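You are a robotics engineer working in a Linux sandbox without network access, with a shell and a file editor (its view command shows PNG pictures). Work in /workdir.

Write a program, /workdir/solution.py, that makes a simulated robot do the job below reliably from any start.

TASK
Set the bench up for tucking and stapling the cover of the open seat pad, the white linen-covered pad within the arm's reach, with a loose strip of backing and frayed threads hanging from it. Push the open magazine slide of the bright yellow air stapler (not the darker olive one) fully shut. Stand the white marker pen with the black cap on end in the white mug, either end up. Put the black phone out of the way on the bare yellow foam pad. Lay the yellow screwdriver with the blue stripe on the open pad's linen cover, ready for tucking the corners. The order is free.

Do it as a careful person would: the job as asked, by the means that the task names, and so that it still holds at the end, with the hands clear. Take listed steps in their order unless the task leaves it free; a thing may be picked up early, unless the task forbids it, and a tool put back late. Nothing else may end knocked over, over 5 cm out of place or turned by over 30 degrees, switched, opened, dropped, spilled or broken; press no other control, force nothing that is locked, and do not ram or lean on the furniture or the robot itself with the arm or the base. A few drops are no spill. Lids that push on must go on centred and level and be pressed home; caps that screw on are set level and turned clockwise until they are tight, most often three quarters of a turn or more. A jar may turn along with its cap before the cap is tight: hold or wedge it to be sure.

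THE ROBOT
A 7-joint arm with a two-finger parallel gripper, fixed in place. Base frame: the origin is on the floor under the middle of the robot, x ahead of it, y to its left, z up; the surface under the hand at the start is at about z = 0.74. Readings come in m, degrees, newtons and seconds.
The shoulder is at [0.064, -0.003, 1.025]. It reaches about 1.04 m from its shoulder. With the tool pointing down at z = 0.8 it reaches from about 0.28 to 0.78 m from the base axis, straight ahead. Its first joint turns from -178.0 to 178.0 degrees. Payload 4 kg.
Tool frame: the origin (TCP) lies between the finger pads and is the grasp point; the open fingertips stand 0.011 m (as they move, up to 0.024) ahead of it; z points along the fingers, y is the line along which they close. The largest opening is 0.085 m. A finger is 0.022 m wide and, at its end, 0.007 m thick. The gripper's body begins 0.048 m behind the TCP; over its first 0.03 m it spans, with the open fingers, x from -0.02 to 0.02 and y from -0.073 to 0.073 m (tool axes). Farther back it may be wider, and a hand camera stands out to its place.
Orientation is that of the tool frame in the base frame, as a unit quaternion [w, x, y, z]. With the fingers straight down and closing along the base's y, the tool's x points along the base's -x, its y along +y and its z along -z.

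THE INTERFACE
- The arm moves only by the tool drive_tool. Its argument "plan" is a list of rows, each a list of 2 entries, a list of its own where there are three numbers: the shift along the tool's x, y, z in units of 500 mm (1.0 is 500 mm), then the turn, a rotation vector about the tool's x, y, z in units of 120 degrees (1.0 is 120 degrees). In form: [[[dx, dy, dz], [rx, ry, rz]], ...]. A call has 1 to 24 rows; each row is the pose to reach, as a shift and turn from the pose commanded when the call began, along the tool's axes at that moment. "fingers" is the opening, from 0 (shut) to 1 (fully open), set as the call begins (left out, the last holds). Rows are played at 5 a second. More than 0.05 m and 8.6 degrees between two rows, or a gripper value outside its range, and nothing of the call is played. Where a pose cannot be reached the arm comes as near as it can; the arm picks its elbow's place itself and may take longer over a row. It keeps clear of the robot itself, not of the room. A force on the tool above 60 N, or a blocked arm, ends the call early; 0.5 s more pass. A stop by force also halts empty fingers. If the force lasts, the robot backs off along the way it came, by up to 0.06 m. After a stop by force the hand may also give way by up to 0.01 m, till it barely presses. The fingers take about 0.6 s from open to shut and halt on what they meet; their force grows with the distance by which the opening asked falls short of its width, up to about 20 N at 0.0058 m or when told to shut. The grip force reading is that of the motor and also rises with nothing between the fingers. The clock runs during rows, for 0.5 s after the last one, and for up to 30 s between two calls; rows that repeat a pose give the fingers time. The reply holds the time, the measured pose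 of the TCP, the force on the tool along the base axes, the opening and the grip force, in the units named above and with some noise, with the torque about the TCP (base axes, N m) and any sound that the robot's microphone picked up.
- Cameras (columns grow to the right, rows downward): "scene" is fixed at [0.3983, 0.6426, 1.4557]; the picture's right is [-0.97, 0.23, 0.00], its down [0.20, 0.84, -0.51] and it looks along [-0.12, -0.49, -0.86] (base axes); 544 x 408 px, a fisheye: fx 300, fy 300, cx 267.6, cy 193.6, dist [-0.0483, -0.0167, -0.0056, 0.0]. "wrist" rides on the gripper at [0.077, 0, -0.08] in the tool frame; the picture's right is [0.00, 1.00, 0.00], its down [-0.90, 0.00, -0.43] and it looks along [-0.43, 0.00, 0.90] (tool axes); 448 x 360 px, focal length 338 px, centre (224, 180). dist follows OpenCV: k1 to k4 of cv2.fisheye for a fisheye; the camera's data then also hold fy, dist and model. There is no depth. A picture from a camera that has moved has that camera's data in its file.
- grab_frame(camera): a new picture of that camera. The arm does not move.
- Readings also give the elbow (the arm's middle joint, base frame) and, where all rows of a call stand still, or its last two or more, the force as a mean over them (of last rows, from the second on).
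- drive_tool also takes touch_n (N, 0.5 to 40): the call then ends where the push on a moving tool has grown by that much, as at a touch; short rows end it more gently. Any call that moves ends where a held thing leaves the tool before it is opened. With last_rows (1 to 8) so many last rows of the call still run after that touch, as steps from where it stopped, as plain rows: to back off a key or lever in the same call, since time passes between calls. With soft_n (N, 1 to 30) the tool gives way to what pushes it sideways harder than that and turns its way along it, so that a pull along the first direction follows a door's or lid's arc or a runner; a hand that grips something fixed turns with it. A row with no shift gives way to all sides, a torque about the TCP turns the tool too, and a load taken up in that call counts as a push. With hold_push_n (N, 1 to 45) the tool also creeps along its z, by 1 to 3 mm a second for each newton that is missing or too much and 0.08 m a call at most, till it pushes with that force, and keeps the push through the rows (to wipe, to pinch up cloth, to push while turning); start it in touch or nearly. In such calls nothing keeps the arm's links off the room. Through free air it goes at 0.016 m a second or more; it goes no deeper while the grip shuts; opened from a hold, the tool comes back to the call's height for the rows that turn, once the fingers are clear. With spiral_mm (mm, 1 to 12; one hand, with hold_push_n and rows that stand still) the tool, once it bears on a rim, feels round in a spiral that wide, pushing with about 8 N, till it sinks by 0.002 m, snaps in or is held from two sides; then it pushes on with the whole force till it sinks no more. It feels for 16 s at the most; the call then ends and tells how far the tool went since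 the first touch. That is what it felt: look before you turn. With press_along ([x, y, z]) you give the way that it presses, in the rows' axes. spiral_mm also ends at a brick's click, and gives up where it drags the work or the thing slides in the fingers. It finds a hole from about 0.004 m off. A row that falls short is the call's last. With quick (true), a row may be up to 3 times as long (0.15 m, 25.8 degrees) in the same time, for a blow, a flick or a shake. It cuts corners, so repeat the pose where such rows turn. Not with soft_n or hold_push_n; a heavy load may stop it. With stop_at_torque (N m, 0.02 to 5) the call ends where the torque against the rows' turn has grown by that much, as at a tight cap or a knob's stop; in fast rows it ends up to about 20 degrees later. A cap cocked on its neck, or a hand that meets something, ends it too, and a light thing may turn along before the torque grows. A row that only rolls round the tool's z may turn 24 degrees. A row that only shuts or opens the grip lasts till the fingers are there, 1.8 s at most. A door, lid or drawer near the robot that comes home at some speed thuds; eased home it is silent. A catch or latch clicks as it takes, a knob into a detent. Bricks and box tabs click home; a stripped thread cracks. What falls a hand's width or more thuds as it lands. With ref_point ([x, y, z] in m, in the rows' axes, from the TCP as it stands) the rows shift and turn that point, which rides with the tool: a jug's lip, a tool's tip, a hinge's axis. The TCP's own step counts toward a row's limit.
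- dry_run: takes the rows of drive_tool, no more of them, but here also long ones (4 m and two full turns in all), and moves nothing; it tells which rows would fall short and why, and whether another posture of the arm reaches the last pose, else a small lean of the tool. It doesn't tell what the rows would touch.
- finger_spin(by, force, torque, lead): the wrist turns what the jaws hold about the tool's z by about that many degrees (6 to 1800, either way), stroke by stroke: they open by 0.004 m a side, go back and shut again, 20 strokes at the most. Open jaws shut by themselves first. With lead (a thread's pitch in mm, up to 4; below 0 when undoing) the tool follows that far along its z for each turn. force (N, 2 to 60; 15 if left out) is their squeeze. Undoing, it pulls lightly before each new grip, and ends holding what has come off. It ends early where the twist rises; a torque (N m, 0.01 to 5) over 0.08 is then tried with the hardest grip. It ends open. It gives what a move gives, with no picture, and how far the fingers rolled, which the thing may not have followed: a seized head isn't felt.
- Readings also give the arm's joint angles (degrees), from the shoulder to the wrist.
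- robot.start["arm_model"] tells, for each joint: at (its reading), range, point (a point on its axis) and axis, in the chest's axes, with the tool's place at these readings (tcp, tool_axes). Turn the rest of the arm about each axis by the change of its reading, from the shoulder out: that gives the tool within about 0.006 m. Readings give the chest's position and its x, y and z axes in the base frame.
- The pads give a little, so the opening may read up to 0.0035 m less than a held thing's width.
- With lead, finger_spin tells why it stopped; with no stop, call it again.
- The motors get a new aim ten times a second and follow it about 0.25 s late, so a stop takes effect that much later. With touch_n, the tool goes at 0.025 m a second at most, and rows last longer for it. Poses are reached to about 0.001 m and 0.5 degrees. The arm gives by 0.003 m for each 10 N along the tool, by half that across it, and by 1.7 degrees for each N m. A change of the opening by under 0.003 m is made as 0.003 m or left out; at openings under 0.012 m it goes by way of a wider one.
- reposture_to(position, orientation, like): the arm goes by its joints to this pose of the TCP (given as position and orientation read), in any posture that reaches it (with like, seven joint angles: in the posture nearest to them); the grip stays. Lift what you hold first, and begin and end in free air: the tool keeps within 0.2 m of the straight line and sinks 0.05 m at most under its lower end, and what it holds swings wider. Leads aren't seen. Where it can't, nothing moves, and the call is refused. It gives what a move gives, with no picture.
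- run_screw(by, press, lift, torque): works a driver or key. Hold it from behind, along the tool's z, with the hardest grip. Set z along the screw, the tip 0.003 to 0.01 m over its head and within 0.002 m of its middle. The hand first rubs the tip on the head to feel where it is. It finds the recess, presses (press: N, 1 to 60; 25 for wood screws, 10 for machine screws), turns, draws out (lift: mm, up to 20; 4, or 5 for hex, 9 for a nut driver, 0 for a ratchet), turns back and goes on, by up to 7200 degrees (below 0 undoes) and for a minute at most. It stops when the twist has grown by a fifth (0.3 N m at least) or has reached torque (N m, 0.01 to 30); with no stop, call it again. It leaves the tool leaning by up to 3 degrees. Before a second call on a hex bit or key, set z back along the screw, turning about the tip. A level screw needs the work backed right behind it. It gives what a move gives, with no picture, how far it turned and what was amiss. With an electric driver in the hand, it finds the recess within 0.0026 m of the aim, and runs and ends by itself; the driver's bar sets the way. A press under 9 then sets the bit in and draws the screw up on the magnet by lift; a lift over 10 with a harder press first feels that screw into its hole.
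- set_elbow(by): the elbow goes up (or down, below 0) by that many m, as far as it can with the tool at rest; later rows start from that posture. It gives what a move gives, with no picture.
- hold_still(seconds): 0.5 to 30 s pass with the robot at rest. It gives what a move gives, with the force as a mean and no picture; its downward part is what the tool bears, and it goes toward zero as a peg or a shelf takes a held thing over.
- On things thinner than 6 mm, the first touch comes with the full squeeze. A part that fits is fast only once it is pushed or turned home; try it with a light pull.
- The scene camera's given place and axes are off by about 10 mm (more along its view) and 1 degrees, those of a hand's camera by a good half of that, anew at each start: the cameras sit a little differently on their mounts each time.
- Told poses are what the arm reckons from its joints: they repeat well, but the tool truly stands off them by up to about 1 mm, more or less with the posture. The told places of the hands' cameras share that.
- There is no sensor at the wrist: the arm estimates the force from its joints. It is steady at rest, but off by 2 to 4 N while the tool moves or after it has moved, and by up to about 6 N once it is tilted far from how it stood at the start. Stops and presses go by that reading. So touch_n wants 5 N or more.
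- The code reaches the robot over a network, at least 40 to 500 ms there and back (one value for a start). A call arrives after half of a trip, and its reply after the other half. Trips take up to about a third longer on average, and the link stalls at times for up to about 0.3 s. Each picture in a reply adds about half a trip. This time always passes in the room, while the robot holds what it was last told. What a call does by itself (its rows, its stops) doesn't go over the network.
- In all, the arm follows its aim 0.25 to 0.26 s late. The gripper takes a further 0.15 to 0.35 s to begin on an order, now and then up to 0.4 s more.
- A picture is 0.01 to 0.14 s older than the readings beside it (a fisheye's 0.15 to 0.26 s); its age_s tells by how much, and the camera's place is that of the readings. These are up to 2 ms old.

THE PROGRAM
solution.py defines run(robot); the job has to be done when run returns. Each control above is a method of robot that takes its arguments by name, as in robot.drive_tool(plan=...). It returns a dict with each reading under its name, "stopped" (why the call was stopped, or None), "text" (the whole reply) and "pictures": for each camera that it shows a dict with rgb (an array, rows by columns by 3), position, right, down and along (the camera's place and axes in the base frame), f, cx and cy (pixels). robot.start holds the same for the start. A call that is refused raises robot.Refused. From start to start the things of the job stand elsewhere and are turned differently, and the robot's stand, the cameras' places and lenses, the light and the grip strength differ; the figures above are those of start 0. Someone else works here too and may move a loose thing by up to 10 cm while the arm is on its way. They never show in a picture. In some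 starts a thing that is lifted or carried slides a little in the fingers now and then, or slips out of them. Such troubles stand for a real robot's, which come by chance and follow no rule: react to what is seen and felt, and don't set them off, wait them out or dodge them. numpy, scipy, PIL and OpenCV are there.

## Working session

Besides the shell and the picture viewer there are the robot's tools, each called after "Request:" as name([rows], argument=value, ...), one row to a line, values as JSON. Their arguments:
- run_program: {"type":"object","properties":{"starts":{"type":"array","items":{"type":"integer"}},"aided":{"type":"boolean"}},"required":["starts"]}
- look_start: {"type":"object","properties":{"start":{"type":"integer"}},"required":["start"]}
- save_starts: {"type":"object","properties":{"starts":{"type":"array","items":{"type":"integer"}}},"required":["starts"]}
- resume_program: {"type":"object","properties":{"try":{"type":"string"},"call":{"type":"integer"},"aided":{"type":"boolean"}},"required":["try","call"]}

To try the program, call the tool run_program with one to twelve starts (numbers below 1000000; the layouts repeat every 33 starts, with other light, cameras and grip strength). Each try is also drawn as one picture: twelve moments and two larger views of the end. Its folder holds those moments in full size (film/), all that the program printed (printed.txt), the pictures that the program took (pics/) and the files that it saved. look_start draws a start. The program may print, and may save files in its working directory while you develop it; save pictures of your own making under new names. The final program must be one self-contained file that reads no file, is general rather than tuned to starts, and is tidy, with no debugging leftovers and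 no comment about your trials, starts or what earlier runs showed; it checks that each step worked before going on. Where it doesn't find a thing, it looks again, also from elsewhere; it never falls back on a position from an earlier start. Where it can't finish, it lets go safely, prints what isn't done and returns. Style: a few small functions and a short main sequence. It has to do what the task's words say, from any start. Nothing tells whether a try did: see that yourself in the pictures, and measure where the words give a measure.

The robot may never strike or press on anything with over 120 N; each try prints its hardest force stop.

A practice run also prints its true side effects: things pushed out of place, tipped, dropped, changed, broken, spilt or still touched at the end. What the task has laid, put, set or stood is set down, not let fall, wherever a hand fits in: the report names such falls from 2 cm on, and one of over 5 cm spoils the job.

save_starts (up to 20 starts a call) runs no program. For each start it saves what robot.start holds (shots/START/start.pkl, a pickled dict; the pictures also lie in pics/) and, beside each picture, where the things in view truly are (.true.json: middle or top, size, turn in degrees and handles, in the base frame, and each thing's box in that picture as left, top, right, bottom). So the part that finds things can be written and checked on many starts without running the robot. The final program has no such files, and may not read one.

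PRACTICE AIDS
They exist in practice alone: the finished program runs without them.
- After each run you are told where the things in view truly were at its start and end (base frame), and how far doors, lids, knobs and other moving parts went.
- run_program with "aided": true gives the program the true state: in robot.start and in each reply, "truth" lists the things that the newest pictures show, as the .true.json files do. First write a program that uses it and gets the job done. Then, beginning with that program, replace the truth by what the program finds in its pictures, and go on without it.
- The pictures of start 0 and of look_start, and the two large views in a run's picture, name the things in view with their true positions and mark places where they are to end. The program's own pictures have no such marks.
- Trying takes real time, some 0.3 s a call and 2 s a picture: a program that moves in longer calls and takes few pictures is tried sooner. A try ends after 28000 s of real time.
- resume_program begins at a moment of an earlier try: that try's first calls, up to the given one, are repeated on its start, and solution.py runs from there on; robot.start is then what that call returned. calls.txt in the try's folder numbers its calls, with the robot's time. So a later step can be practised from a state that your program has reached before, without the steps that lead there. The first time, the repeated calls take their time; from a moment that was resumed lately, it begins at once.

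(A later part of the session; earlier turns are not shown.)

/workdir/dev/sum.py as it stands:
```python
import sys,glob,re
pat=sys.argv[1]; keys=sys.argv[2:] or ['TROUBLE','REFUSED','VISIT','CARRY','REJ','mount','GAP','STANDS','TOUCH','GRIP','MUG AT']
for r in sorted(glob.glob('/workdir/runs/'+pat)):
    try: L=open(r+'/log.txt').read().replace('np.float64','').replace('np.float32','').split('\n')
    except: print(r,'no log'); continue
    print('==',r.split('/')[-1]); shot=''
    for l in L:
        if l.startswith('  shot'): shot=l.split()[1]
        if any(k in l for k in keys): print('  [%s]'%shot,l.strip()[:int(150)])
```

```bash
cd /workdir && ls && cat dev/mk.sh && wc -l src/* && python3 dev/sum.py '017*' TROUBLE REFUSED CARRY REJ GAP STANDS ASIDE 'TRUE MOVE' | head -150
```

```text
dev
pics
runs
shots
solution.py
src
start0
viz
#!/bin/sh
cd /workdir && cat src/10_head.py src/20_arm.py src/30_see.py src/40_plan.py src/45_track.py src/50_jobs.py src/aided.py src/dev.py > dev/lib.py
cat dev/lib.py src/dev_tail.py > solution.py
  212 src/10_head.py
  220 src/20_arm.py
  282 src/30_see.py
  188 src/40_plan.py
  125 src/45_track.py
  216 src/50_jobs.py
   19 src/aided.py
   87 src/aided_jobs.py
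   28 src/dev.py
    5 src/dev_tail.py
 1382 total
== 017_start12
  [10] REFUSED 3 [ 0.291 -0.094  1.055] [-52. -19.   0. 125. -26.  66.  78.] it found no way there; nothing moved
  [10] REFUSED 2 [ 0.291 -0.094  1.055] [-52. -19.   0. 125. -26.  66.  78.] it found no way there; nothing moved
  [10] REFUSED 1 [ 0.434 -0.105  1.07 ] [-34. -11.   1. 127. -43.  37.  60.] it found no way there; nothing moved
  [10] REFUSED 1 [ 0.291 -0.094  1.055] [-52. -19.   0. 125. -26.  66.  78.] it found no way there; nothing moved
  [13] GAP 0.1100 0.08
  [15] sight phone q 0.12 seen 1.00 REJ [ 0.281 -0.    -1.596  0.74 ] err 199.6 -182.9 -82.4
  [15] GAP -0.0040 -0.0
  [16] sight screwdriver q 0.20 seen 1.00 REJ [0.673 0.301 1.603 0.74 ] err -150.9 110.1 107.9
  [20] TRUE MOVE screwdriver [ 0.788  0.154 -0.279  0.74 ] [0.519 0.515 0.419 0.796]
  [24] TROUBLE phone the thing slipped out of the fingers
  [25] TRUE MOVE phone [ 0.45  -0.212  2.985  0.74 ] [ 0.924 -0.077 -0.175  0.795]
  [29] TRUE MOVE phone [ 0.924 -0.077 -0.175  0.795] [ 0.934 -0.089 -0.175  0.795]
  [31] STANDS 0.00932623
  [35] TRUE MOVE marker [ 0.48  -0.45  -1.536  0.74 ] [ 0.602 -0.329 -1.396  0.796]
  [37] STANDS 0.9999743
  [38] GAP -0.0040 -0.0
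  [42] STANDS 0.99999255
== 017_start13
  [10] REFUSED 3 [ 0.309 -0.061  1.055] [-42. -18.   0. 125. -26.  65.  77.] it found no way there; nothing moved
  [10] REFUSED 2 [ 0.309 -0.061  1.055] [-42. -18.   0. 125. -26.  65.  77.] it found no way there; nothing moved
  [10] REFUSED 1 [ 0.309 -0.061  1.055] [-42. -18.   0. 125. -26.  65.  77.] it found no way there; nothing moved
  [13] GAP 0.1100 0.08
  [15] sight phone q 0.05 seen 1.00 REJ [0.276 0.02  1.66  0.74 ] err 232.5 -131.4 -74.9
  [15] GAP -0.0045 -0.0
  [17] sight stapler q 0.28 seen 0.94 REJ [0.436 0.077 5.689 0.74 ] err -109.3 34.9 -34.0
  [20] TRUE MOVE screwdriver [0.48  0.185 2.88  0.74 ] [ 0.411  0.509 -1.326  0.795]
  [22] sight marker q 0.45 seen 0.93 REJ [ 0.446 -0.354  2.688  0.74 ] err -35.5 0.9 179.0
  [25] TRUE MOVE phone [ 0.482 -0.15   2.967  0.74 ] [ 0.907 -0.074 -0.157  0.795]
  [26] sight marker q 0.20 seen 1.00 REJ [ 0.556 -0.405  2.748  0.74 ] err 86.0 1.3 -177.5
  [27] STANDS 0.008454787
  [31] TRUE MOVE marker [ 0.478 -0.37  -0.436  0.74 ] [ 0.608 -0.255 -1.763  0.796]
  [33] STANDS 0.9996345
  [34] GAP -0.0040 -0.0
  [38] STANDS 0.9994834
== 017_start17
  [13] GAP 0.1100 0.08
  [15] GAP -0.0040 -0.0
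  [20] TRUE MOVE screwdriver [ 0.865  0.138 -0.052  0.74 ] [0.581 0.478 0.628 0.796]
  [24] TRUE MOVE phone [ 0.592 -0.221  2.723  0.74 ] [ 0.506 -0.246  2.635  0.74 ]
  [24] TROUBLE phone the phone has moved
  [29] TRUE MOVE phone [ 0.506 -0.246  2.635  0.74 ] [ 0.924 -0.074  3.002  0.793]
  [31] STANDS 0.68192756
  [35] TRUE MOVE marker [ 0.598 -0.392 -0.524  0.74 ] [ 0.604 -0.537 -0.192  0.797]
  [36] TRUE MOVE marker [ 0.604 -0.537 -0.192  0.797] [ 0.603 -0.533 -1.553  0.747]
  [37] STANDS 0.9999699
  [38] GAP -0.0035 -0.0
  [42] STANDS 0.9976641
== 017_start18
  [13] sight phone q 0.09 seen 1.00 REJ [0.188 0.217 2.54  0.74 ] err 158.2 -230.0 89.5
  [13] GAP 0.1100 0.08
  [15] GAP -0.0030 -0.0
  [15] REFUSED 3 [0.004 0.562 1.288] [95. 12.  0. 59. -0. 74.  0.] it found no way there; nothing moved
  [15] REFUSED 2 [0.004 0.562 1.288] [95. 12.  0. 59. -0. 74.  0.] it found no way there; nothing moved
  [17] sight stapler q 0.23 seen 0.91 REJ [0.372 0.542 4.745 0.74 ] err 101.8 78.5 -133.1
  [19] ASIDE screwdriver [0.004 0.006 0.   ]
  [20] TRUE MOVE screwdriver [ 0.42   0.528 -0.785  0.74 ] [0.081 0.718 1.134 0.796]
  [25] TRUE MOVE phone [0.467 0.219 4.119 0.74 ] [0.726 0.548 0.628 0.794]
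  [27] STANDS 0.69601643
  [31] TRUE MOVE marker [ 0.693 -0.017 -0.279  0.74 ] [0.751 0.144 0.716 0.796]
  [33] STANDS 0.9999945
  [34] GAP -0.0035 -0.0
  [38] STANDS 1.0
== 017_start19
  [7] sight marker q 0.14 seen 1.00 REJ [ 0.394 -0.101  4.457  0.74 ] err -125.8 118.8 -104.7
  [13] GAP 0.1100 0.08
  [15] GAP -0.0040 -0.0
  [20] TRUE MOVE screwdriver [ 0.736  0.16  -1.606  0.74 ] [ 0.464  0.564 -1.257  0.795]
  [22] sight marker q 0.14 seen 1.00 REJ [ 0.381 -0.102  1.637  0.74 ] err -138.8 118.2 93.8
  [25] TRUE MOVE phone [ 0.555 -0.132  2.932  0.74 ] [ 0.945 -0.06   3.107  0.794]
  [27] STANDS 0.00019929172
  [31] TRUE MOVE marker [ 0.52 -0.22  0.    0.74] [ 0.535 -0.325 -1.187  0.795]
  [33] STANDS 0.99926656
  [34] GAP -0.0045 -0.0
  [38] STANDS 0.99971366
== 017_start22
  [10] REFUSED 3 [ 0.336 -0.059  1.055] [-37. -14.   0. 122. -26.  63.  75.] it found no way there; nothing moved
  [13] GAP 0.1100 0.08
  [15] GAP -0.0035 -0.0
  [16] sight screwdriver q 0.19 seen 1.00 REJ [0.669 0.311 2.092 0.74 ] err -159.5 103.2 119.9
  [20] TRUE MOVE screwdriver [0.828 0.208 0.    0.74 ] [0.591 0.52  0.524 0.796]
  [25] TRUE MOVE phone [ 0.517 -0.147  3.386  0.74 ] [ 0.921 -0.074 -0.122  0.793]
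  [27] STANDS 0.015614526
  [31] TRUE MOVE marker [ 0.602 -0.264  0.524  0.74 ] [ 0.617 -0.381 -0.436  0.796]
  [32] TRUE MOVE marker [ 0.617 -0.381 -0.436  0.796] [ 0.613 -0.381  0.052  0.747]
  [33] STANDS 0.99998647
  [34] GAP -0.0040 -0.0
  [38] STANDS 0.9981242
== 017_start23
  [13] GAP 0.1100 0.08
  [15] GAP -0.0040 -0.0
  [17] sight stapler q 0.25 seen 0.95 REJ [0.478 0.029 5.664 0.74 ] err -117.0 36.7 -35.5
  [20] TRUE MOVE screwdriver [0.536 0.146 3.089 0.74 ] [ 0.47   0.462 -1.292  0.795]
  [25] TRUE MOVE phone [ 0.643 -0.224  3.229  0.74 ] [ 0.973 -0.079  3.037  0.795]
  [27] STANDS 0.00021058641
  [31] TRUE MOVE marker [ 0.519 -0.48  -2.705  0.74 ] [ 0.661 -0.498  0.105  0.797]
  [33] STANDS 0.99999934
  [34] GAP -0.0030 -0.0
  [38] STANDS 1.0
== 017_start24
  [13] GAP 0.1100 0.08
  [15] GAP -0.0030 -0.0
  [15] REFUSED 3 [0.056 0.56  1.288] [90. 11.  0. 59. -0. 74.  0.] it found no way there; nothing moved
  [15] REFUSED 2 [0.056 0.56  1.288] [90. 11.  0. 59. -0. 74.  0.] it found no way there; nothing moved
  [20] TRUE MOVE screwdriver [ 0.499  0.558 -0.855  0.74 ] [0.142 0.723 0.89  0.797]
  [24] TRUE MOVE phone [0.537 0.24  0.785 0.74 ] [0.555 0.295 0.768 0.74 ]
  [24] TROUBLE phone the phone has moved
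  [29] TRUE MOVE phone [0.555 0.295 0.768 0.74 ] [0.742 0.599 0.768 0.794]
  [31] STANDS 0.62036645
  [35] TRUE MOVE marker [ 0.663  0.189 -0.681  0.74 ] [0.62  0.098 2.793 0.796]
  [37] STANDS 0.9992284
  [38] GAP -0.0040 -0.0
  [42] STANDS 0.9954782
```

```bash
cd /workdir && cat src/10_head.py src/20_arm.py
```

```text
"""Sets the upholstery bench up: shuts the stapler's magazine, lays the screwdriver on the
linen pad, puts the phone on the foam pad and stands the marker in the mug.

Lengths are in metres and angles in radians, in the robot's base frame.
"""
import itertools
from collections import namedtuple
from contextlib import suppress
from functools import partial

import cv2
import numpy as np
from scipy import ndimage
from scipy.optimize import least_squares, minimize
from scipy.spatial.transform import Rotation

BENCH_Z = 0.74
PAD_Z = 0.796
TRAVEL_Z = 0.96
FULL_OPENING = 0.085
STAND_OFF = 0.11
UP = np.array([0.0, 0.0, 1.0])
rad = np.radians

GOALS = {"screwdriver": "linen", "phone": "foam", "marker": "mug"}
PADS = ("foam", "linen")

# Outlines in each thing's own frame (u along it, v to its left), as rounded blocks:
# (u, v, half length, half width, corner radius, height).
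SHAPES = {
    "stapler": [(0.076, 0.030, 0.033, 0.051, 0.008, 0.044), (-0.014, 0.020, 0.070, 0.020, 0.010, 0.042),
                (0.003, -0.053, 0.098, 0.013, 0.002, 0.034), (0.087, -0.050, 0.014, 0.033, 0.002, 0.036),
                (-0.067, -0.020, 0.013, 0.025, 0.002, 0.034), (-0.160, 0.018, 0.080, 0.013, 0.010, 0.036)],
    "slide": [(0.045, -0.008, 0.045, 0.004, 0.001, 0.032), (0.002, 0.004, 0.008, 0.016, 0.001, 0.032)],
    "screwdriver": [(-0.070, 0.0, 0.062, 0.015, 0.008, 0.030), (0.062, 0.0, 0.070, 0.004, 0.002, 0.019)],
    "phone": [(0.0, 0.0, 0.076, 0.040, 0.012, 0.010)],
    "marker": [(0.0, 0.0, 0.0675, 0.009, 0.003, 0.018)],
    "mug": [(0.0, 0.0, 0.039, 0.039, 0.039, 0.095), (0.055, 0.0, 0.022, 0.008, 0.006, 0.088)],
    "standing marker": [(0.0, 0.0, 0.05, 0.05, 0.05, 0.142)],
    "foam": [(0.0, 0.0, 0.226, 0.226, 0.050, 0.056)],
    "linen": [(0.0, 0.0, 0.226, 0.226, 0.040, 0.058)],
}
MUG_HEIGHT, MUG_FLOOR = 0.095, 0.007
MARKER_HALF = 0.0675
SLIDE_SHUT_U, SLIDE_V, SLIDE_HEIGHT, SLIDE_TRAVEL = -0.102, -0.054, 0.022, 0.11

# How each loose thing is gripped: its width there, the opening for the approach, the
# fingertips' height over the bench, and the places along it that may be taken.
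Grip = namedtuple("Grip", "width opening tip_height places")
GRIPS = {
    "screwdriver": Grip(0.030, 0.048, 0.004, (-0.052, -0.066, -0.082, -0.098)),
    "phone": Grip(0.080, FULL_OPENING, 0.001, (0.0, -0.008, 0.008)),
    "marker": Grip(0.018, 0.038, 0.0015, (-0.043, 0.043)),
}


# ---------------------------------------------------------------- geometry

def turn(axis, angle):
    return cv2.Rodrigues(np.asarray(axis, float) * angle)[0]


def rotvec(matrix):
    return Rotation.from_matrix(matrix).as_rotvec()


def heading(angle):
    return np.array([np.cos(angle), np.sin(angle), 0.0])


def wrap(angle):
    return (angle + np.pi) % (2 * np.pi) - np.pi


def tool_axes(azimuth, tilt=0.0, lean=0.0):
    """Fingers down, tilted towards the azimuth, with the camera on that side; lean tips them sideways."""
    return turn(UP, azimuth) @ turn((1, 0, 0), lean) @ turn((0, 1, 0), -tilt) @ np.diag([1.0, -1.0, -1.0])


class Pose(namedtuple("Pose", "p R")):
    """Place and axes of the tool."""

    def shifted(self, by):
        return Pose(self.p + by, self.R)

    def backed(self, distance):
        return self.shifted(-distance * self.R[:, 2])

    def to_base(self, points):
        return points @ self.R.T + self.p

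    def to_tool(self, points):
        return (points - self.p) @ self.R

    def gap(self, other):
        return np.linalg.norm(other.p - self.p), np.linalg.norm(rotvec(self.R.T @ other.R))

    def steps_to(self, other, step, twist=rad(7)):
        distance, angle = self.gap(other)
        count = max(1, int(np.ceil(max(distance / step, angle / twist))))
        spin = rotvec(self.R.T @ other.R)
        return [Pose(self.p + (other.p - self.p) * k, self.R @ turn(spin, k))
                for k in np.arange(1, count + 1) / count]


class Spot(namedtuple("Spot", "x y yaw z", defaults=(BENCH_Z,))):
    """Where a thing lies: its middle, its heading and the height of its underside."""

    @property
    def pose(self):
        return Pose(np.array([self.x, self.y, self.z]), turn(UP, self.yaw))

    def at(self, u=0.0, v=0.0, height=0.0):
        u, v, height = (a[..., None] for a in np.broadcast_arrays(u, v, height))
        return (np.array([self.x, self.y, self.z]) + u * heading(self.yaw)
                + v * heading(self.yaw + np.pi / 2) + height * UP)

    def own(self, points):
        offset = points - self.at()
        return offset @ heading(self.yaw), offset @ heading(self.yaw + np.pi / 2)

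    def distance(self, other):
        return np.hypot(self.x - other.x, self.y - other.y)


def block_distance(u, v, block):
    """Signed distance from a rounded block's outline, seen from above."""
    bu, bv, half_u, half_v, radius = block[:5]
    du, dv = np.abs(u - bu) - half_u + radius, np.abs(v - bv) - half_v + radius
    return np.hypot(np.maximum(du, 0), np.maximum(dv, 0)) + np.minimum(np.maximum(du, dv), 0) - radius


def clearance(points, things, skip=()):
    """Least distance from the points to the things on the bench; negative inside them."""
    least = 1.0
    for name, spot in things.items():
        if name not in skip:
            u, v = spot.own(points)
            for block in SHAPES[name]:
                side, above = block_distance(u, v, block), points[:, 2] - spot.z - block[5]
                outside = np.hypot(np.maximum(side, 0), np.maximum(above, 0))
                least = min(least, (outside + np.minimum(np.maximum(side, above), 0)).min())
    return least


def skyline(points, things, margin):
    """The height of the highest thing within a margin of each point, seen from above."""
    top = np.full(len(points), BENCH_Z)
    for name, spot in things.items():
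        u, v = spot.own(points)
        for block in SHAPES[name]:
            top = np.where(block_distance(u, v, block) < margin, np.maximum(top, spot.z + block[5]), top)
    return top


def pad_under(spot, things):
    """The name of the pad under a spot's middle, or None."""
    return next((pad for pad in PADS if pad in things and block_distance(*things[pad].own(spot.at()), SHAPES[pad][0]) < 0), None)


def slide_spot(stapler, gap):
    """Where the end of the magazine slide is when it stands open by the gap."""
    return Spot(*stapler.at(SLIDE_SHUT_U - gap, SLIDE_V)[:2], stapler.yaw)


def box_points(low, high, step):
    grid = np.meshgrid(*(np.linspace(a, b, int(np.ceil((b - a) / step)) + 1) for a, b in zip(low, high)))
    return np.stack(grid, -1).reshape(-1, 3)


def thing_points(name, spot, step=0.03):
    """Points that fill a thing's underside and top."""
    local = np.vstack([box_points((u - a, v - b, 0), (u + a, v + b, h), step) for u, v, a, b, _, h in SHAPES[name]])
    return spot.at(*local.T)


def fingertip(opening):
    """How far the fingertips stand ahead of the TCP; they move on an arc."""
    return np.sqrt(0.0568 ** 2 - (opening / 2 - 0.0054) ** 2) - 0.032


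def finger_boxes(opening, margin=0.0):
    """Points that fill the tip, the middle and the knuckle of each finger."""
    half, tip = opening / 2, fingertip(opening)
    boxes = [((-0.011, half, tip - 0.018), (0.011, half + 0.007, tip), 0.008),
             ((-0.011, half, tip - 0.038), (0.011, half + 0.013, tip - 0.022), 0.012),
             ((-0.019, half, -0.078), (0.019, half + 0.030, tip - 0.044), 0.015)]
    return [box_points(np.subtract(low, margin), np.add(high, margin), step) * (1, side, 1)
            for low, high, step in boxes for side in (1, -1)]


def finger_points(opening):
    return np.vstack(finger_boxes(opening))


def body_points():
    ring = np.array([heading(a) for a in np.linspace(0, 2 * np.pi, 12, endpoint=False)])
    barrel = [ring * (0.038 if z > -0.22 else 0.048) + z * UP for z in np.arange(-0.078, -0.36, -0.025)]
    return np.vstack(barrel + [box_points((-0.02, -0.04, -0.078), (0.02, 0.04, -0.048), 0.02),
                               box_points((-0.058, -0.018, -0.11), (-0.035, 0.018, -0.068), 0.02),
                               box_points((0.058, -0.015, -0.105), (0.098, 0.015, -0.068), 0.02),
                               box_points((0.04, -0.047, -0.16), (0.078, 0.047, -0.118), 0.025)])


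BODY = body_points()
CAMERA_PLACE, CAMERA_TILT = np.array([0.077, 0.0, -0.08]), rad(25.5)
CAMERA_AXES = turn((0, 1, 0), -CAMERA_TILT) @ turn(UP, np.pi / 2)


def hand_points(opening):
    return np.vstack([finger_points(opening), BODY])


# ---------------------------------------------------------------- the arm

def measured_pose(reading):
    w, x, y, z = reading["orientation"]
    return Pose(np.array(reading["position"], float), Rotation.from_quat([x, y, z, w]).as_matrix())


class Kinematics:
    """The arm's model, for choosing poses and postures before moving."""

    def __init__(self, start):
        model, chest = start["arm_model"], np.array(start["chest axes"])
        self.rest, self.rest_pose = rad(model["at"]), measured_pose(start)
        self.low, self.high = (rad(model["range"]) + rad([5, -5])).T
        self.points = np.array(model["point"]) @ chest + start["chest position"]
        self.axes = np.array(model["axis"]) @ chest
        self.axes /= np.linalg.norm(self.axes, axis=1, keepdims=True)
        self.shoulder = np.array([*self.points[0, :2], self.points[1, 2]])
        chain = [self.points[1], self.points[3], self.points[5], self.rest_pose.p]
        self.upper, self.fore, self.hand = np.linalg.norm(np.diff(chain, axis=0), axis=1)

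    def forward(self, joints):
        R, shift, points, axes = np.eye(3), np.zeros(3), [], []
        for point, axis, angle in zip(self.points, self.axes, joints - self.rest):
            points.append(R @ point + shift)
            axes.append(R @ axis)
            step = turn(axis, angle)
            shift, R = shift + R @ (point - step @ point), R @ step
        return Pose(R @ self.rest_pose.p + shift, R @ self.rest_pose.R), np.array(points), np.array(axes)

    def stretch(self, p, R):
        """Distance from the shoulder to the wrist, as a share of the straight arm."""
        return np.linalg.norm(p - self.hand * R[:, 2] - self.shoulder, axis=-1) / (self.upper + self.fore)

    def strain(self, p, R):
        """0 at a comfortable reach, 1 at the limit."""
        stretch = self.stretch(p, R)
        return np.maximum(np.maximum(stretch - 0.92, 0) / 0.068, np.maximum(0.48 - stretch, 0) / 0.11)

    def lifted(self, pose, joints, height=TRAVEL_Z):
        """The pose and posture with the arm swung up at the shoulder until the hand is above a height."""
        start, hand = self.forward(joints)[0], hand_points(FULL_OPENING)
        for swing in rad(np.arange(0, 60, 1.0)):
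            posture = joints - swing * np.eye(7)[1]
            now = self.forward(posture)[0]
            raised = Pose(pose.p + now.p - start.p, now.R @ start.R.T @ pose.R)
            if raised.to_base(hand)[:, 2].min() > height:
                break
        return raised, posture

    def solve(self, pose, joints):
        for _ in range(30):
            now, points, axes = self.forward(joints)
            error = np.r_[pose.p - now.p, 0.3 * rotvec(pose.R @ now.R.T)]
            if np.linalg.norm(error) < 1e-3:
                return joints
            jacobian = np.r_[np.cross(axes, now.p - points).T, 0.3 * axes.T]
            step = jacobian.T @ np.linalg.solve(jacobian @ jacobian.T + 1e-4 * np.eye(6), error)
            joints = np.clip(joints + step * min(1, 0.3 / np.abs(step).max()), self.low, self.high)
        return None

    def postures(self, pose):
        """Elbow-up postures that reach the pose, the least twisted first."""
        if self.strain(*pose) > 1:
            return []
        wrist = pose.backed(self.hand).p - self.shoulder
        a, b, c = self.upper, self.fore, np.linalg.norm(wrist)
        pitch = np.arccos(wrist[2] / c) - np.arccos((a * a + c * c - b * b) / (2 * a * c))
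        bend = np.arccos((c * c - a * a - b * b) / (2 * a * b))
        joints = np.array([np.arctan2(wrist[1], wrist[0]), pitch, 0, bend, 0, 0, 0])
        straight, _, axes = self.forward(joints)
        frame = np.c_[np.cross(axes[5], axes[4]), axes[5], axes[4]]
        first, middle, last = Rotation.from_matrix(frame.T @ pose.R @ straight.R.T @ frame).as_euler("ZYZ")
        last *= np.sign(axes[4] @ axes[6])
        seeds = [(first, middle, last), (wrap(first + np.pi), -middle, wrap(last + np.pi))]
        found = [self.solve(pose, np.clip(np.r_[joints[:4], seed], self.low, self.high)) for seed in seeds]
        return sorted((q for q in found if q is not None and abs(q[2]) < rad(45)), key=self.twist)

    @staticmethod
    def twist(joints):
        return np.sum((joints[[2, 4, 6]] / rad([90, 150, 170])) ** 2)

    def follow(self, joints, poses):
        """The posture after moving through the poses, or None where a joint would run out."""
        for pose in poses:
            before = joints
            joints = self.solve(pose, joints) if self.strain(*pose) <= 1 else None
            if joints is None or abs(joints[2]) > rad(70) or np.abs(joints - before).max() > rad(60):
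                return None
        return joints


class Trouble(Exception):
    """A step did not go as planned; the job is taken up again from a new look."""


class Arm:
    """Motions of the arm and gripper, keeping track of the commanded pose."""

    def __init__(self, robot):
        self.robot, self.reading = robot, robot.start
        self.model = Kinematics(robot.start)
        self.pose = measured_pose(robot.start)
        self.holding = False

    @property
    def opening(self):
        return self.reading["gripper_width"]

    @property
    def joints(self):
        return rad(self.reading["joint angles"])

    def heard_click(self):
        return "click" in str(self.reading.get("heard"))

    def rows(self, poses):
        """The poses as shifts and turns from the present one; the turns run on past half a circle."""
        rows, last = [], np.zeros(3)
        for p, R in poses:
            short = rotvec(self.pose.R.T @ R)
            long = short * (1 - 2 * np.pi / max(np.linalg.norm(short), 1e-9))
            last = long if np.linalg.norm(short - last) > 1.3 * np.pi else short
            rows.append([(self.pose.to_tool(p) / 0.5).tolist(), (last / rad(120)).tolist()])
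        return rows

    def note(self, reading, aim):
        """Takes in a reply and tells whether the tool got to its aim."""
        self.reading = reading
        distance, angle = aim.gap(measured_pose(reading))
        arrived = not reading["stopped"] and distance < 0.005 and angle < rad(2.5)
        self.pose = aim if arrived else measured_pose(reading)
        debug_move(reading, arrived, distance, angle)  # DEV
        if self.holding and (self.opening < 0.004 or "left the tool" in (reading["stopped"] or "")):
            self.holding = False
            raise Trouble("the thing slipped out of the fingers")
        return arrived

    def drive(self, poses, **options):
        for first in range(0, len(poses), 20):
            part = poses[first:first + 20]
            if not self.note(self.robot.drive_tool(plan=self.rows(part), **options), part[-1]):
                return False
        return True

    def line(self, pose, step=0.03, **options):
        return self.drive(self.pose.steps_to(pose, step), **options)

    def go(self, pose, step=0.03):
        if not self.line(pose, step):
            raise Trouble("the arm was stopped on its way")

    def can_follow(self, poses):
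        stride = int(np.ceil(len(poses) / 23))
        reply = self.robot.dry_run(plan=self.rows(poses[::-stride][::-1]))
        debug("dry", reply["text"][:200])  # DEV
        return not reply.get("would fall short")

    def set_opening(self, opening):
        self.drive([self.pose] * 5, fingers=float(np.clip(opening / FULL_OPENING, 0, 1)))

    def reposture(self, pose, joints, splits=3):
        """Goes to a pose by the joints; a way that the robot refuses is tried in halves, then straight."""
        x, y, z, w = Rotation.from_matrix(pose.R).as_quat().tolist()
        try:
            reply = self.robot.reposture_to(position=pose.p.tolist(), orientation=[w, x, y, z],
                                            like=np.degrees(joints).tolist())
        except self.robot.Refused as refusal:
            debug("REFUSED", splits, pose.p.round(3), np.degrees(joints).round(), refusal)  # DEV
            if np.abs(joints - self.joints).max() < rad(50) and self.can_follow(self.pose.steps_to(pose, 0.03)):
                return self.go(pose)
            if not splits:
                raise Trouble(f"no way to a pose ({refusal})")
            halfway = (self.joints + joints) / 2
            self.reposture(*self.model.lifted(self.model.forward(halfway)[0], halfway), splits - 1)
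            return self.reposture(pose, joints, splits - 1)
        if not self.note(reply, pose) and self.pose.gap(pose)[0] > 0.02:
            raise Trouble("the arm was stopped on its way")

    def rise(self, height=TRAVEL_Z):
        above = self.model.lifted(self.pose, self.joints, height)[0]
        if above.gap(self.pose)[0] > 0.015:
            self.line(above)

    def travel(self, pose, joints, height=TRAVEL_Z):
        """Takes the hand to a pose by way of travelling height; empty fingers open on the way."""
        if self.pose.gap(pose)[0] > 0.02 or np.abs(joints - self.joints).max() > rad(40):
            self.rise(height)
            if not self.holding and self.opening < FULL_OPENING - 0.002:
                self.set_opening(FULL_OPENING)
            self.reposture(*self.model.lifted(pose, joints, height))
        if self.pose.gap(pose)[0] > 0.001 or self.pose.gap(pose)[1] > rad(0.5):
            self.go(pose)

    def visit(self, poses):
        """Takes the hand to the first of the poses that it can get to."""
        for pose in poses:
            for joints in self.model.postures(pose)[:1]:
                try:
                    self.travel(pose, joints)
                    return True
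                except Trouble:
                    debug("VISIT FAILED")  # DEV
                    continue
        return False

    def lower_until_touch(self, depth):
        """Lowers the tool until it meets something; a touch counts once it is felt twice at one height."""
        bottom, felt = self.pose.shifted(-depth * UP), None
        for _ in range(5):
            if self.line(bottom, 0.004, touch_n=6):
                return False
            height = self.pose.p[2]
            if felt is not None and abs(height - felt) < 0.002:
                return True
            felt = height
            self.line(Pose(np.r_[bottom.p[:2], height + 0.006], bottom.R), 0.004)
        return not self.line(bottom, 0.004, touch_n=8)
```

```bash
cd /workdir && cat src/30_see.py
```

```text
# ---------------------------------------------------------------- seeing

# What the things look like, as coloured rounded blocks that are painted in this order.
Part = namedtuple("Part", "colour u v half_u half_v radius low high round", defaults=(False,))
LOOKS = {
    "stapler": [Part("yellow", -0.0115, 0.0175, 0.0665, 0.0185, 0.008, 0.005, 0.039, True),
                Part("neutral", -0.118, 0.017, 0.031, 0.009, 0.002, 0.013, 0.031, True),
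                Part("neutral", 0.090, -0.061, 0.008, 0.020, 0.001, 0.018, 0.030),
                Part("neutral", -0.0675, -0.031, 0.010, 0.012, 0.001, 0.022, 0.030),
                Part("light", -0.004, -0.0505, 0.086, 0.008, 0.001, 0.033, 0.034),
                Part("yellow", 0.080, 0.022, 0.030, 0.043, 0.008, 0.014, 0.030),
                Part("bright", 0.0, 0.019, 0.070, 0.008, 0.004, 0.037, 0.038),
                Part("bright", 0.083, 0.022, 0.014, 0.036, 0.004, 0.040, 0.041)],
    "mug": [Part("neutral", 0.0, 0.0, 0.039, 0.039, 0.039, 0.0, 0.095),
            Part("neutral", 0.056, 0.0, 0.020, 0.006, 0.003, 0.045, 0.075),
            Part("white", 0.0, 0.0, 0.039, 0.039, 0.039, 0.094, 0.095),
            Part("neutral", 0.0, 0.0, 0.034, 0.034, 0.034, 0.094, 0.095)],
    "phone": [Part("grey", 0.0, 0.0, 0.076, 0.040, 0.012, 0.002, 0.009)],
    "marker": [Part("white", -0.020, 0.0, 0.0395, 0.0084, 0.001, 0.0, 0.0168, True),
               Part("black", 0.0435, 0.0, 0.024, 0.009, 0.001, 0.0, 0.018, True),
               Part("black", -0.0635, 0.0, 0.004, 0.008, 0.001, 0.0, 0.0168, True)],
    "screwdriver": [Part("yellow", -0.088, 0.0, 0.044, 0.0145, 0.005, 0.0, 0.029, True),
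                    Part("yellow", -0.031, 0.0, 0.014, 0.011, 0.003, 0.004, 0.026, True),
                    Part("neutral", 0.060, 0.0, 0.070, 0.003, 0.001, 0.010, 0.016, True),
                    Part("blue", -0.088, 0.0, 0.034, 0.007, 0.003, 0.028, 0.029)],
    "foam": [Part("foam", 0.0, 0.0, 0.226, 0.226, 0.050, 0.020, 0.045)],
    "linen": [Part("white", 0.0, 0.0, 0.226, 0.226, 0.040, 0.020, 0.045)],
}
SYMMETRY = {"phone": 2, "foam": 4, "linen": 4}
Match = namedtuple("Match", "quality seen spot")


def ramp(values, zero, one):
    return np.clip((values - zero) / (one - zero), 0, 1)


def bench_colour(rgb, otherwise):
    """The colour of the blue-grey bench, unless the picture shows little of it."""
    pixels = rgb[::3, ::3].reshape(-1, 3) + 4.0
    red, blue = np.log(pixels[:, [0, 2]] / pixels[:, 1:2]).T
    bench = (blue > 0.04) & (blue < 0.35) & (red > -0.25) & (red < 0.06) & (pixels[:, 1] > 50)
    return np.median(pixels[bench], axis=0) if bench.mean() > 0.08 else otherwise


def colour_maps(rgb, bench):
    """How much each pixel belongs to each colour class, judged against the bench's colour."""
    tone = np.log((cv2.GaussianBlur(rgb.astype(np.float32), (0, 0), 0.8) + 4) / np.float32(bench))
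    light, red, blue = tone[..., 1], tone[..., 0] - tone[..., 1], tone[..., 2] - tone[..., 1]
    neutral = ramp(blue, -0.03, -0.10) * ramp(blue, -0.34, -0.27) * ramp(red, 0.21, 0.14)
    yellow = ramp(blue, -0.45, -0.70) * ramp(red, 0.0, 0.08) * ramp(red, 0.55, 0.45)
    stripe = ramp(blue, 0.10, 0.35)
    maps = {"bench": ramp(blue, -0.10, -0.04) * (1 - stripe), "neutral": neutral,
            "white": neutral * ramp(light, 0.05, 0.35), "light": neutral * ramp(light, -0.5, -0.1),
            "grey": neutral * ramp(light, 0.5, 0.3), "black": neutral * ramp(light, -0.1, -0.5),
            "bright": yellow * ramp(light, 0.05, 0.3), "yellow": np.maximum(yellow, stripe), "blue": stripe,
            "foam": ramp(blue, -0.27, -0.34) * ramp(blue, -0.75, -0.6) * ramp(light, -0.2, 0.1)}
    return {colour: cv2.GaussianBlur(share, (0, 0), 0.8) for colour, share in maps.items()}


def part_points(part):
    """Points in the thing's own frame whose convex hull is the part."""
    angles = (np.arange(24) + 0.5) * np.pi / 12
    u = np.sign(np.cos(angles)) * (part.half_u - part.radius) + part.radius * np.cos(angles)
    v = np.sign(np.sin(angles)) * (part.half_v - part.radius) + part.radius * np.sin(angles)
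    around = np.linspace(0, np.pi, 7)
    levels = zip((1 + np.cos(around)) / 2, np.sin(around)) if part.round else ((0, 1), (1, 1))
    return np.vstack([np.c_[part.u + u, part.v + v * width, np.full(24, part.low + (part.high - part.low) * up)]
                      for up, width in levels])


PART_POINTS = {name: [part_points(part) for part in parts] for name, parts in LOOKS.items()}


class View:
    """A picture from the hand's camera, with its colour classes and the camera's corrected pose."""

    def __init__(self, picture, hand, opening, bench, mount):
        self.rgb, self.focal = picture["rgb"], picture["f"]
        self.centre = np.array([picture["cx"], picture["cy"]]) - 0.5
        axes = np.array([picture["right"], picture["down"], picture["along"]], float).T
        self.told = Pose(np.array(picture["position"], float), axes)
        self.remount(mount)
        self.maps = colour_maps(self.rgb, bench)
        self.free = np.ones(self.rgb.shape[:2], np.uint8)
        for corners in finger_boxes(opening, 0.005):
            self.fill(self.free, self.project(hand.to_base(corners)), 0)

    def remount(self, mount):
        self.camera = Pose(self.told.to_base(mount[:3]), self.told.R @ turn(mount[3:], 1))

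    def project(self, points):
        local = self.camera.to_tool(points)
        return self.centre + self.focal * local[..., :2] / np.maximum(local[..., 2:], 0.01)

    def on_plane(self, pixels, height):
        rays = np.c_[(pixels - self.centre) / self.focal, np.ones(len(pixels))] @ self.camera.R.T
        return self.camera.p + rays * (height - self.camera.p[2]) / rays[:, 2:]

    def sample(self, image, points):
        """The image's values where a grid of points appears, and 0 outside it."""
        return cv2.remap(image, self.project(points).astype(np.float32), None, cv2.INTER_LINEAR)

    @staticmethod
    def fill(image, pixels, value):
        cv2.fillConvexPoly(image, cv2.convexHull(np.rint(16 * pixels).astype(np.int32)), value, shift=4)

    def unexplained(self, things):
        """The pixels that are covered neither by the fingers nor by these things."""
        free = self.free.copy()
        for name, spot in things.items():
            for points in PART_POINTS.get(name, ()):
                self.fill(free, self.project(spot.pose.to_base(points)), 0)
        return cv2.erode(free, np.ones((3, 3), np.uint8))

    def shares_seen(self, name, spot, free):
        """How much of each part lies in the free part of the picture."""
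        free = np.float32(free)
        return np.array([self.sample(free, spot.pose.to_base(points)[None]).mean() for points in PART_POINTS[name]])

    def compare(self, name, spot, free, ring_colours=()):
        """For each part, and each colour sought in a ring round them: the pixels seen and their colour's sum."""
        pose, parts = spot.pose, LOOKS[name]
        outlines = [self.project(pose.to_base(points)) for points in PART_POINTS[name]]
        wanted = [(index + 1, part.colour) for index, part in enumerate(parts)] + [(255, c) for c in ring_colours]
        result, pixels = np.zeros((len(wanted), 2)), np.vstack(outlines)
        reach = np.clip(0.006 * self.focal / np.linalg.norm(pose.p - self.camera.p), 3, 12) + 2
        low = np.maximum(pixels.min(axis=0) - reach, 0).astype(int)
        high = np.minimum(pixels.max(axis=0) + reach, free.shape[::-1]).astype(int)
        if (high <= low).any():
            return result
        window = np.s_[low[1]:high[1], low[0]:high[0]]
        labels = np.zeros(free[window].shape, np.uint8)
        for index, outline in enumerate(outlines):
            self.fill(labels, outline - low, index + 1)
        if ring_colours:
            distance = cv2.distanceTransform(np.uint8(labels == 0), cv2.DIST_L2, 3)
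            labels[(distance > 2) & (distance < reach)] = 255
        for row, (label, colour) in zip(result, wanted):
            mask = free[window] & (labels == label)
            row[:] = cv2.countNonZero(mask) * np.array([1, cv2.mean(self.maps[colour][window], mask)[0]])
        return result


class Search:
    """Looks for one thing in some views, leaving out what other things cover."""

    def __init__(self, name, views, things):
        others = {other: spot for other, spot in things.items() if other not in (name,) + PADS}
        self.name, self.things = name, things
        self.views = [(view, view.unexplained(others)) for view in views]

    def narrowed(self, spot):
        """The same search in the one view that shows the spot best."""
        def merit(view, free):
            return view.shares_seen(self.name, spot, free).mean() - np.linalg.norm(view.camera.p - spot.at()) / 2
        return Search(self.name, [max(self.views, key=lambda pair: merit(*pair))[0]], self.things)

    def judge(self, spot):
        """How well the parts show their colours and stand out from the ground, and how much of them is seen."""
        own = LOOKS[self.name][0].colour
        ground = LOOKS[pad_under(spot, self.things) or "foam"][0].colour if spot.z > BENCH_Z + 0.04 else "bench"
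        count, total = sum(view.compare(self.name, spot, free, (own, ground)) for view, free in self.views).T
        seen = np.max([view.shares_seen(self.name, spot, free) for view, free in self.views], axis=0)
        shares, weights = total / np.maximum(count, 1), np.sqrt(count[:-2]) + 1e-6
        inside = np.exp(np.average(np.log(0.1 + 0.9 * shares[:-2]), weights=weights))
        around = (1 - shares[-2]) * (1 if self.name in PADS else 0.4 + 0.6 * shares[-1])
        return Match(inside * around, min(seen[0], seen.mean()), spot)

    def overlap(self, spot):
        """Grows as the parts cover their colours and the thing's main colour keeps out of the ring round them."""
        own = LOOKS[self.name][0].colour
        count, total = sum(view.compare(self.name, spot, free, (own,)) for view, free in self.views).T
        return (total - 0.5 * count)[:-1].sum() - 0.7 * total[-1]

    def fit(self, spot, step=0.006):
        """Shifts and turns the thing until its parts cover their colours best."""
        lever = max(abs(part.u) + part.half_u for part in LOOKS[self.name])
        for size in (step, 0.002):
            def moved(change, start=spot):
                return start._replace(x=start.x + change[0], y=start.y + change[1], yaw=start.yaw + change[2] / lever)
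            options = dict(initial_simplex=size * np.vstack([np.zeros(3), np.eye(3)]), xatol=size / 12, fatol=np.inf)
            spot = moved(minimize(lambda x: -self.overlap(moved(x)), np.zeros(3), method="Nelder-Mead", options=options).x)
            if self.name == "mug" and size == step:
                spot = max((spot._replace(yaw=yaw) for yaw in rad(np.arange(0, 360, 10))), key=self.overlap)
        return self.judge(spot)

    def top_views(self, grid):
        """For each part, the share of its colour over the grid as seen from above."""
        layers = []
        for part in LOOKS[self.name]:
            points = grid + (part.low + part.high) / 2 * UP
            total = sum(view.sample(view.maps[part.colour] * free, points) for view, free in self.views)
            seen = sum(view.sample(np.float32(free), points) for view, free in self.views)
            layers.append((total + 0.25 * np.maximum(1 - seen, 0)) / np.maximum(seen, 1))
        return layers

    def guesses(self, area, radius, count):
        """The places within a radius of the area's middle where a flat template fits best."""
        parts = LOOKS[self.name]
        size = max(np.hypot(abs(part.u) + part.half_u, abs(part.v) + part.half_v) for part in parts)
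        cell = max(0.004, size / 30)
        steps, near = (np.arange(-int(r / cell), int(r / cell) + 1) * cell for r in (radius + size, size + 3 * cell))
        grid = Spot(area.x, area.y, 0.0, area.z).at(*np.meshgrid(steps, steps))
        layers, best, yaws = self.top_views(grid), np.full(grid.shape[:2], -1.0), np.zeros(grid.shape[:2])
        for yaw in rad(np.arange(0, 360 // SYMMETRY.get(self.name, 1), 10)):
            u, v = Spot(0, 0, yaw).own(Spot(0, 0, 0).at(*np.meshgrid(near, near)))
            distances = np.array([block_distance(u, v, part[1:6]) for part in parts])
            masks = np.float32(ramp(distances, cell / 2, -cell / 2))
            masks[:-1] *= np.cumprod(1 - masks[:0:-1], axis=0)[::-1]
            weights = np.sqrt(masks.sum(axis=(1, 2)) + 1e-6)
            kernels = masks / weights[:, None, None] / weights.sum()
            ring = np.abs(distances.min(axis=0) - 2 * cell) < cell
            kernels[0] -= 0.7 * ring / ring.sum()
            score = sum(cv2.filter2D(layer, -1, kernel, borderType=cv2.BORDER_CONSTANT)
                        for layer, kernel in zip(layers, kernels))
            yaws[score > best], best = yaw, np.maximum(best, score)
        best[np.hypot(*np.meshgrid(steps, steps)) > radius] = -1
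        peaks = np.argwhere((best == ndimage.maximum_filter(best, 11)) & (best > 0.25))
        return [Spot(*grid[i, j, :2], yaws[i, j], area.z) for i, j in sorted(peaks, key=lambda ij: -best[tuple(ij)])[:count]]


def candidates(name, views, things, area, radius):
    """Fits of the thing within a radius of the area's middle, on the bench or on a pad, the best first."""
    search = Search(name, views, things)
    guesses = search.guesses(area._replace(z=BENCH_Z), radius, 6)
    if name in PADS:
        return sorted((search.fit(guess) for guess in guesses), reverse=True)
    guesses = [guess for guess in guesses if not pad_under(guess, things)]
    for pad in PADS:
        if name in GOALS and pad in things and things[pad].distance(area) < radius + 0.3:
            guesses += [guess for guess in search.guesses(things[pad]._replace(z=PAD_Z), 0.3, 2) if pad_under(guess, things)]
    return sorted((search.narrowed(guess).fit(guess) for guess in guesses), reverse=True)


def slide_gap(view, stapler):
    """How far the magazine slide stands open: where the bench first shows in the line of its bar."""
    gaps = np.arange(-0.008, SLIDE_TRAVEL, 0.0005)
    line = stapler.at(SLIDE_SHUT_U - gaps[:, None], SLIDE_V + np.linspace(-0.016, -0.004, 9), 0.028)
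    bench = view.sample(view.maps["bench"], line).min(axis=1)
    clear = np.lib.stride_tricks.sliding_window_view(bench, 24).min(axis=1) > 0.6
    return gaps[clear.argmax()] if clear.any() else SLIDE_TRAVEL


def mug_is_at(view, mug):
    """Whether a view from beside the mug shows it at its spot."""
    search = Search("mug", [view], {})
    count, total = view.compare("mug", mug, view.free).T
    debug("MUG AT", (total / np.maximum(count, 1)).round(2), count, search.fit(mug), mug)  # DEV
    return total[[0, 3]].sum() > 0.7 * count[[0, 3]].sum() and search.fit(mug).spot.distance(mug) < 0.02


def marker_stands(view, mug):
    """Whether the marker's black end shows above the mug in a slanting view."""
    tops = mug.at(*np.meshgrid(*[np.linspace(-0.055, 0.055, 45)] * 2), 0.13)
    darkness = cv2.blur(view.sample(view.maps["black"] * view.free, tops), (4, 4))
    debug("STANDS", darkness.max())  # DEV
    return darkness.max() > 0.8


def fit_mount(name, views, spots, things, mount):
    """The camera's offset from its told pose that makes its sightings of one thing agree, and the misfit left."""
    for _ in range(3):
        spots = [Search(name, [view], things).fit(spot).spot for view, spot in zip(views, spots)]
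        pixels = [view.project(spot.at((0.0, 0.03), 0, 0.005)) for view, spot in zip(views, spots)]

        def sightings(offset):
            for view, pair in zip(views, pixels):
                view.remount(offset)
                middle, ahead = view.on_plane(pair, spots[0].z + 0.005)
                yield Spot(*middle[:2], np.arctan2(*(ahead - middle)[1::-1]), spots[0].z)

        def misfit(offset):
            table = np.array(list(sightings(offset)))[:, :3]
            table[:, 2] = wrap(2 * (table[:, 2] - table[0, 2])) / 2
            return np.r_[((table - table.mean(axis=0)) / (0.0007, 0.0007, rad(0.35))).ravel(),
                         offset / (0.005, 0.005, 0.008, 0.012, 0.012, 0.012)]

        mount = least_squares(misfit, mount, x_scale=0.01).x
        spots = list(sightings(mount))
    debug("mount", (mount * ([1000] * 3 + [57.3] * 3)).round(2), misfit(mount).round(1))  # DEV
    return mount, np.abs(misfit(mount)[:-6]).max()
```

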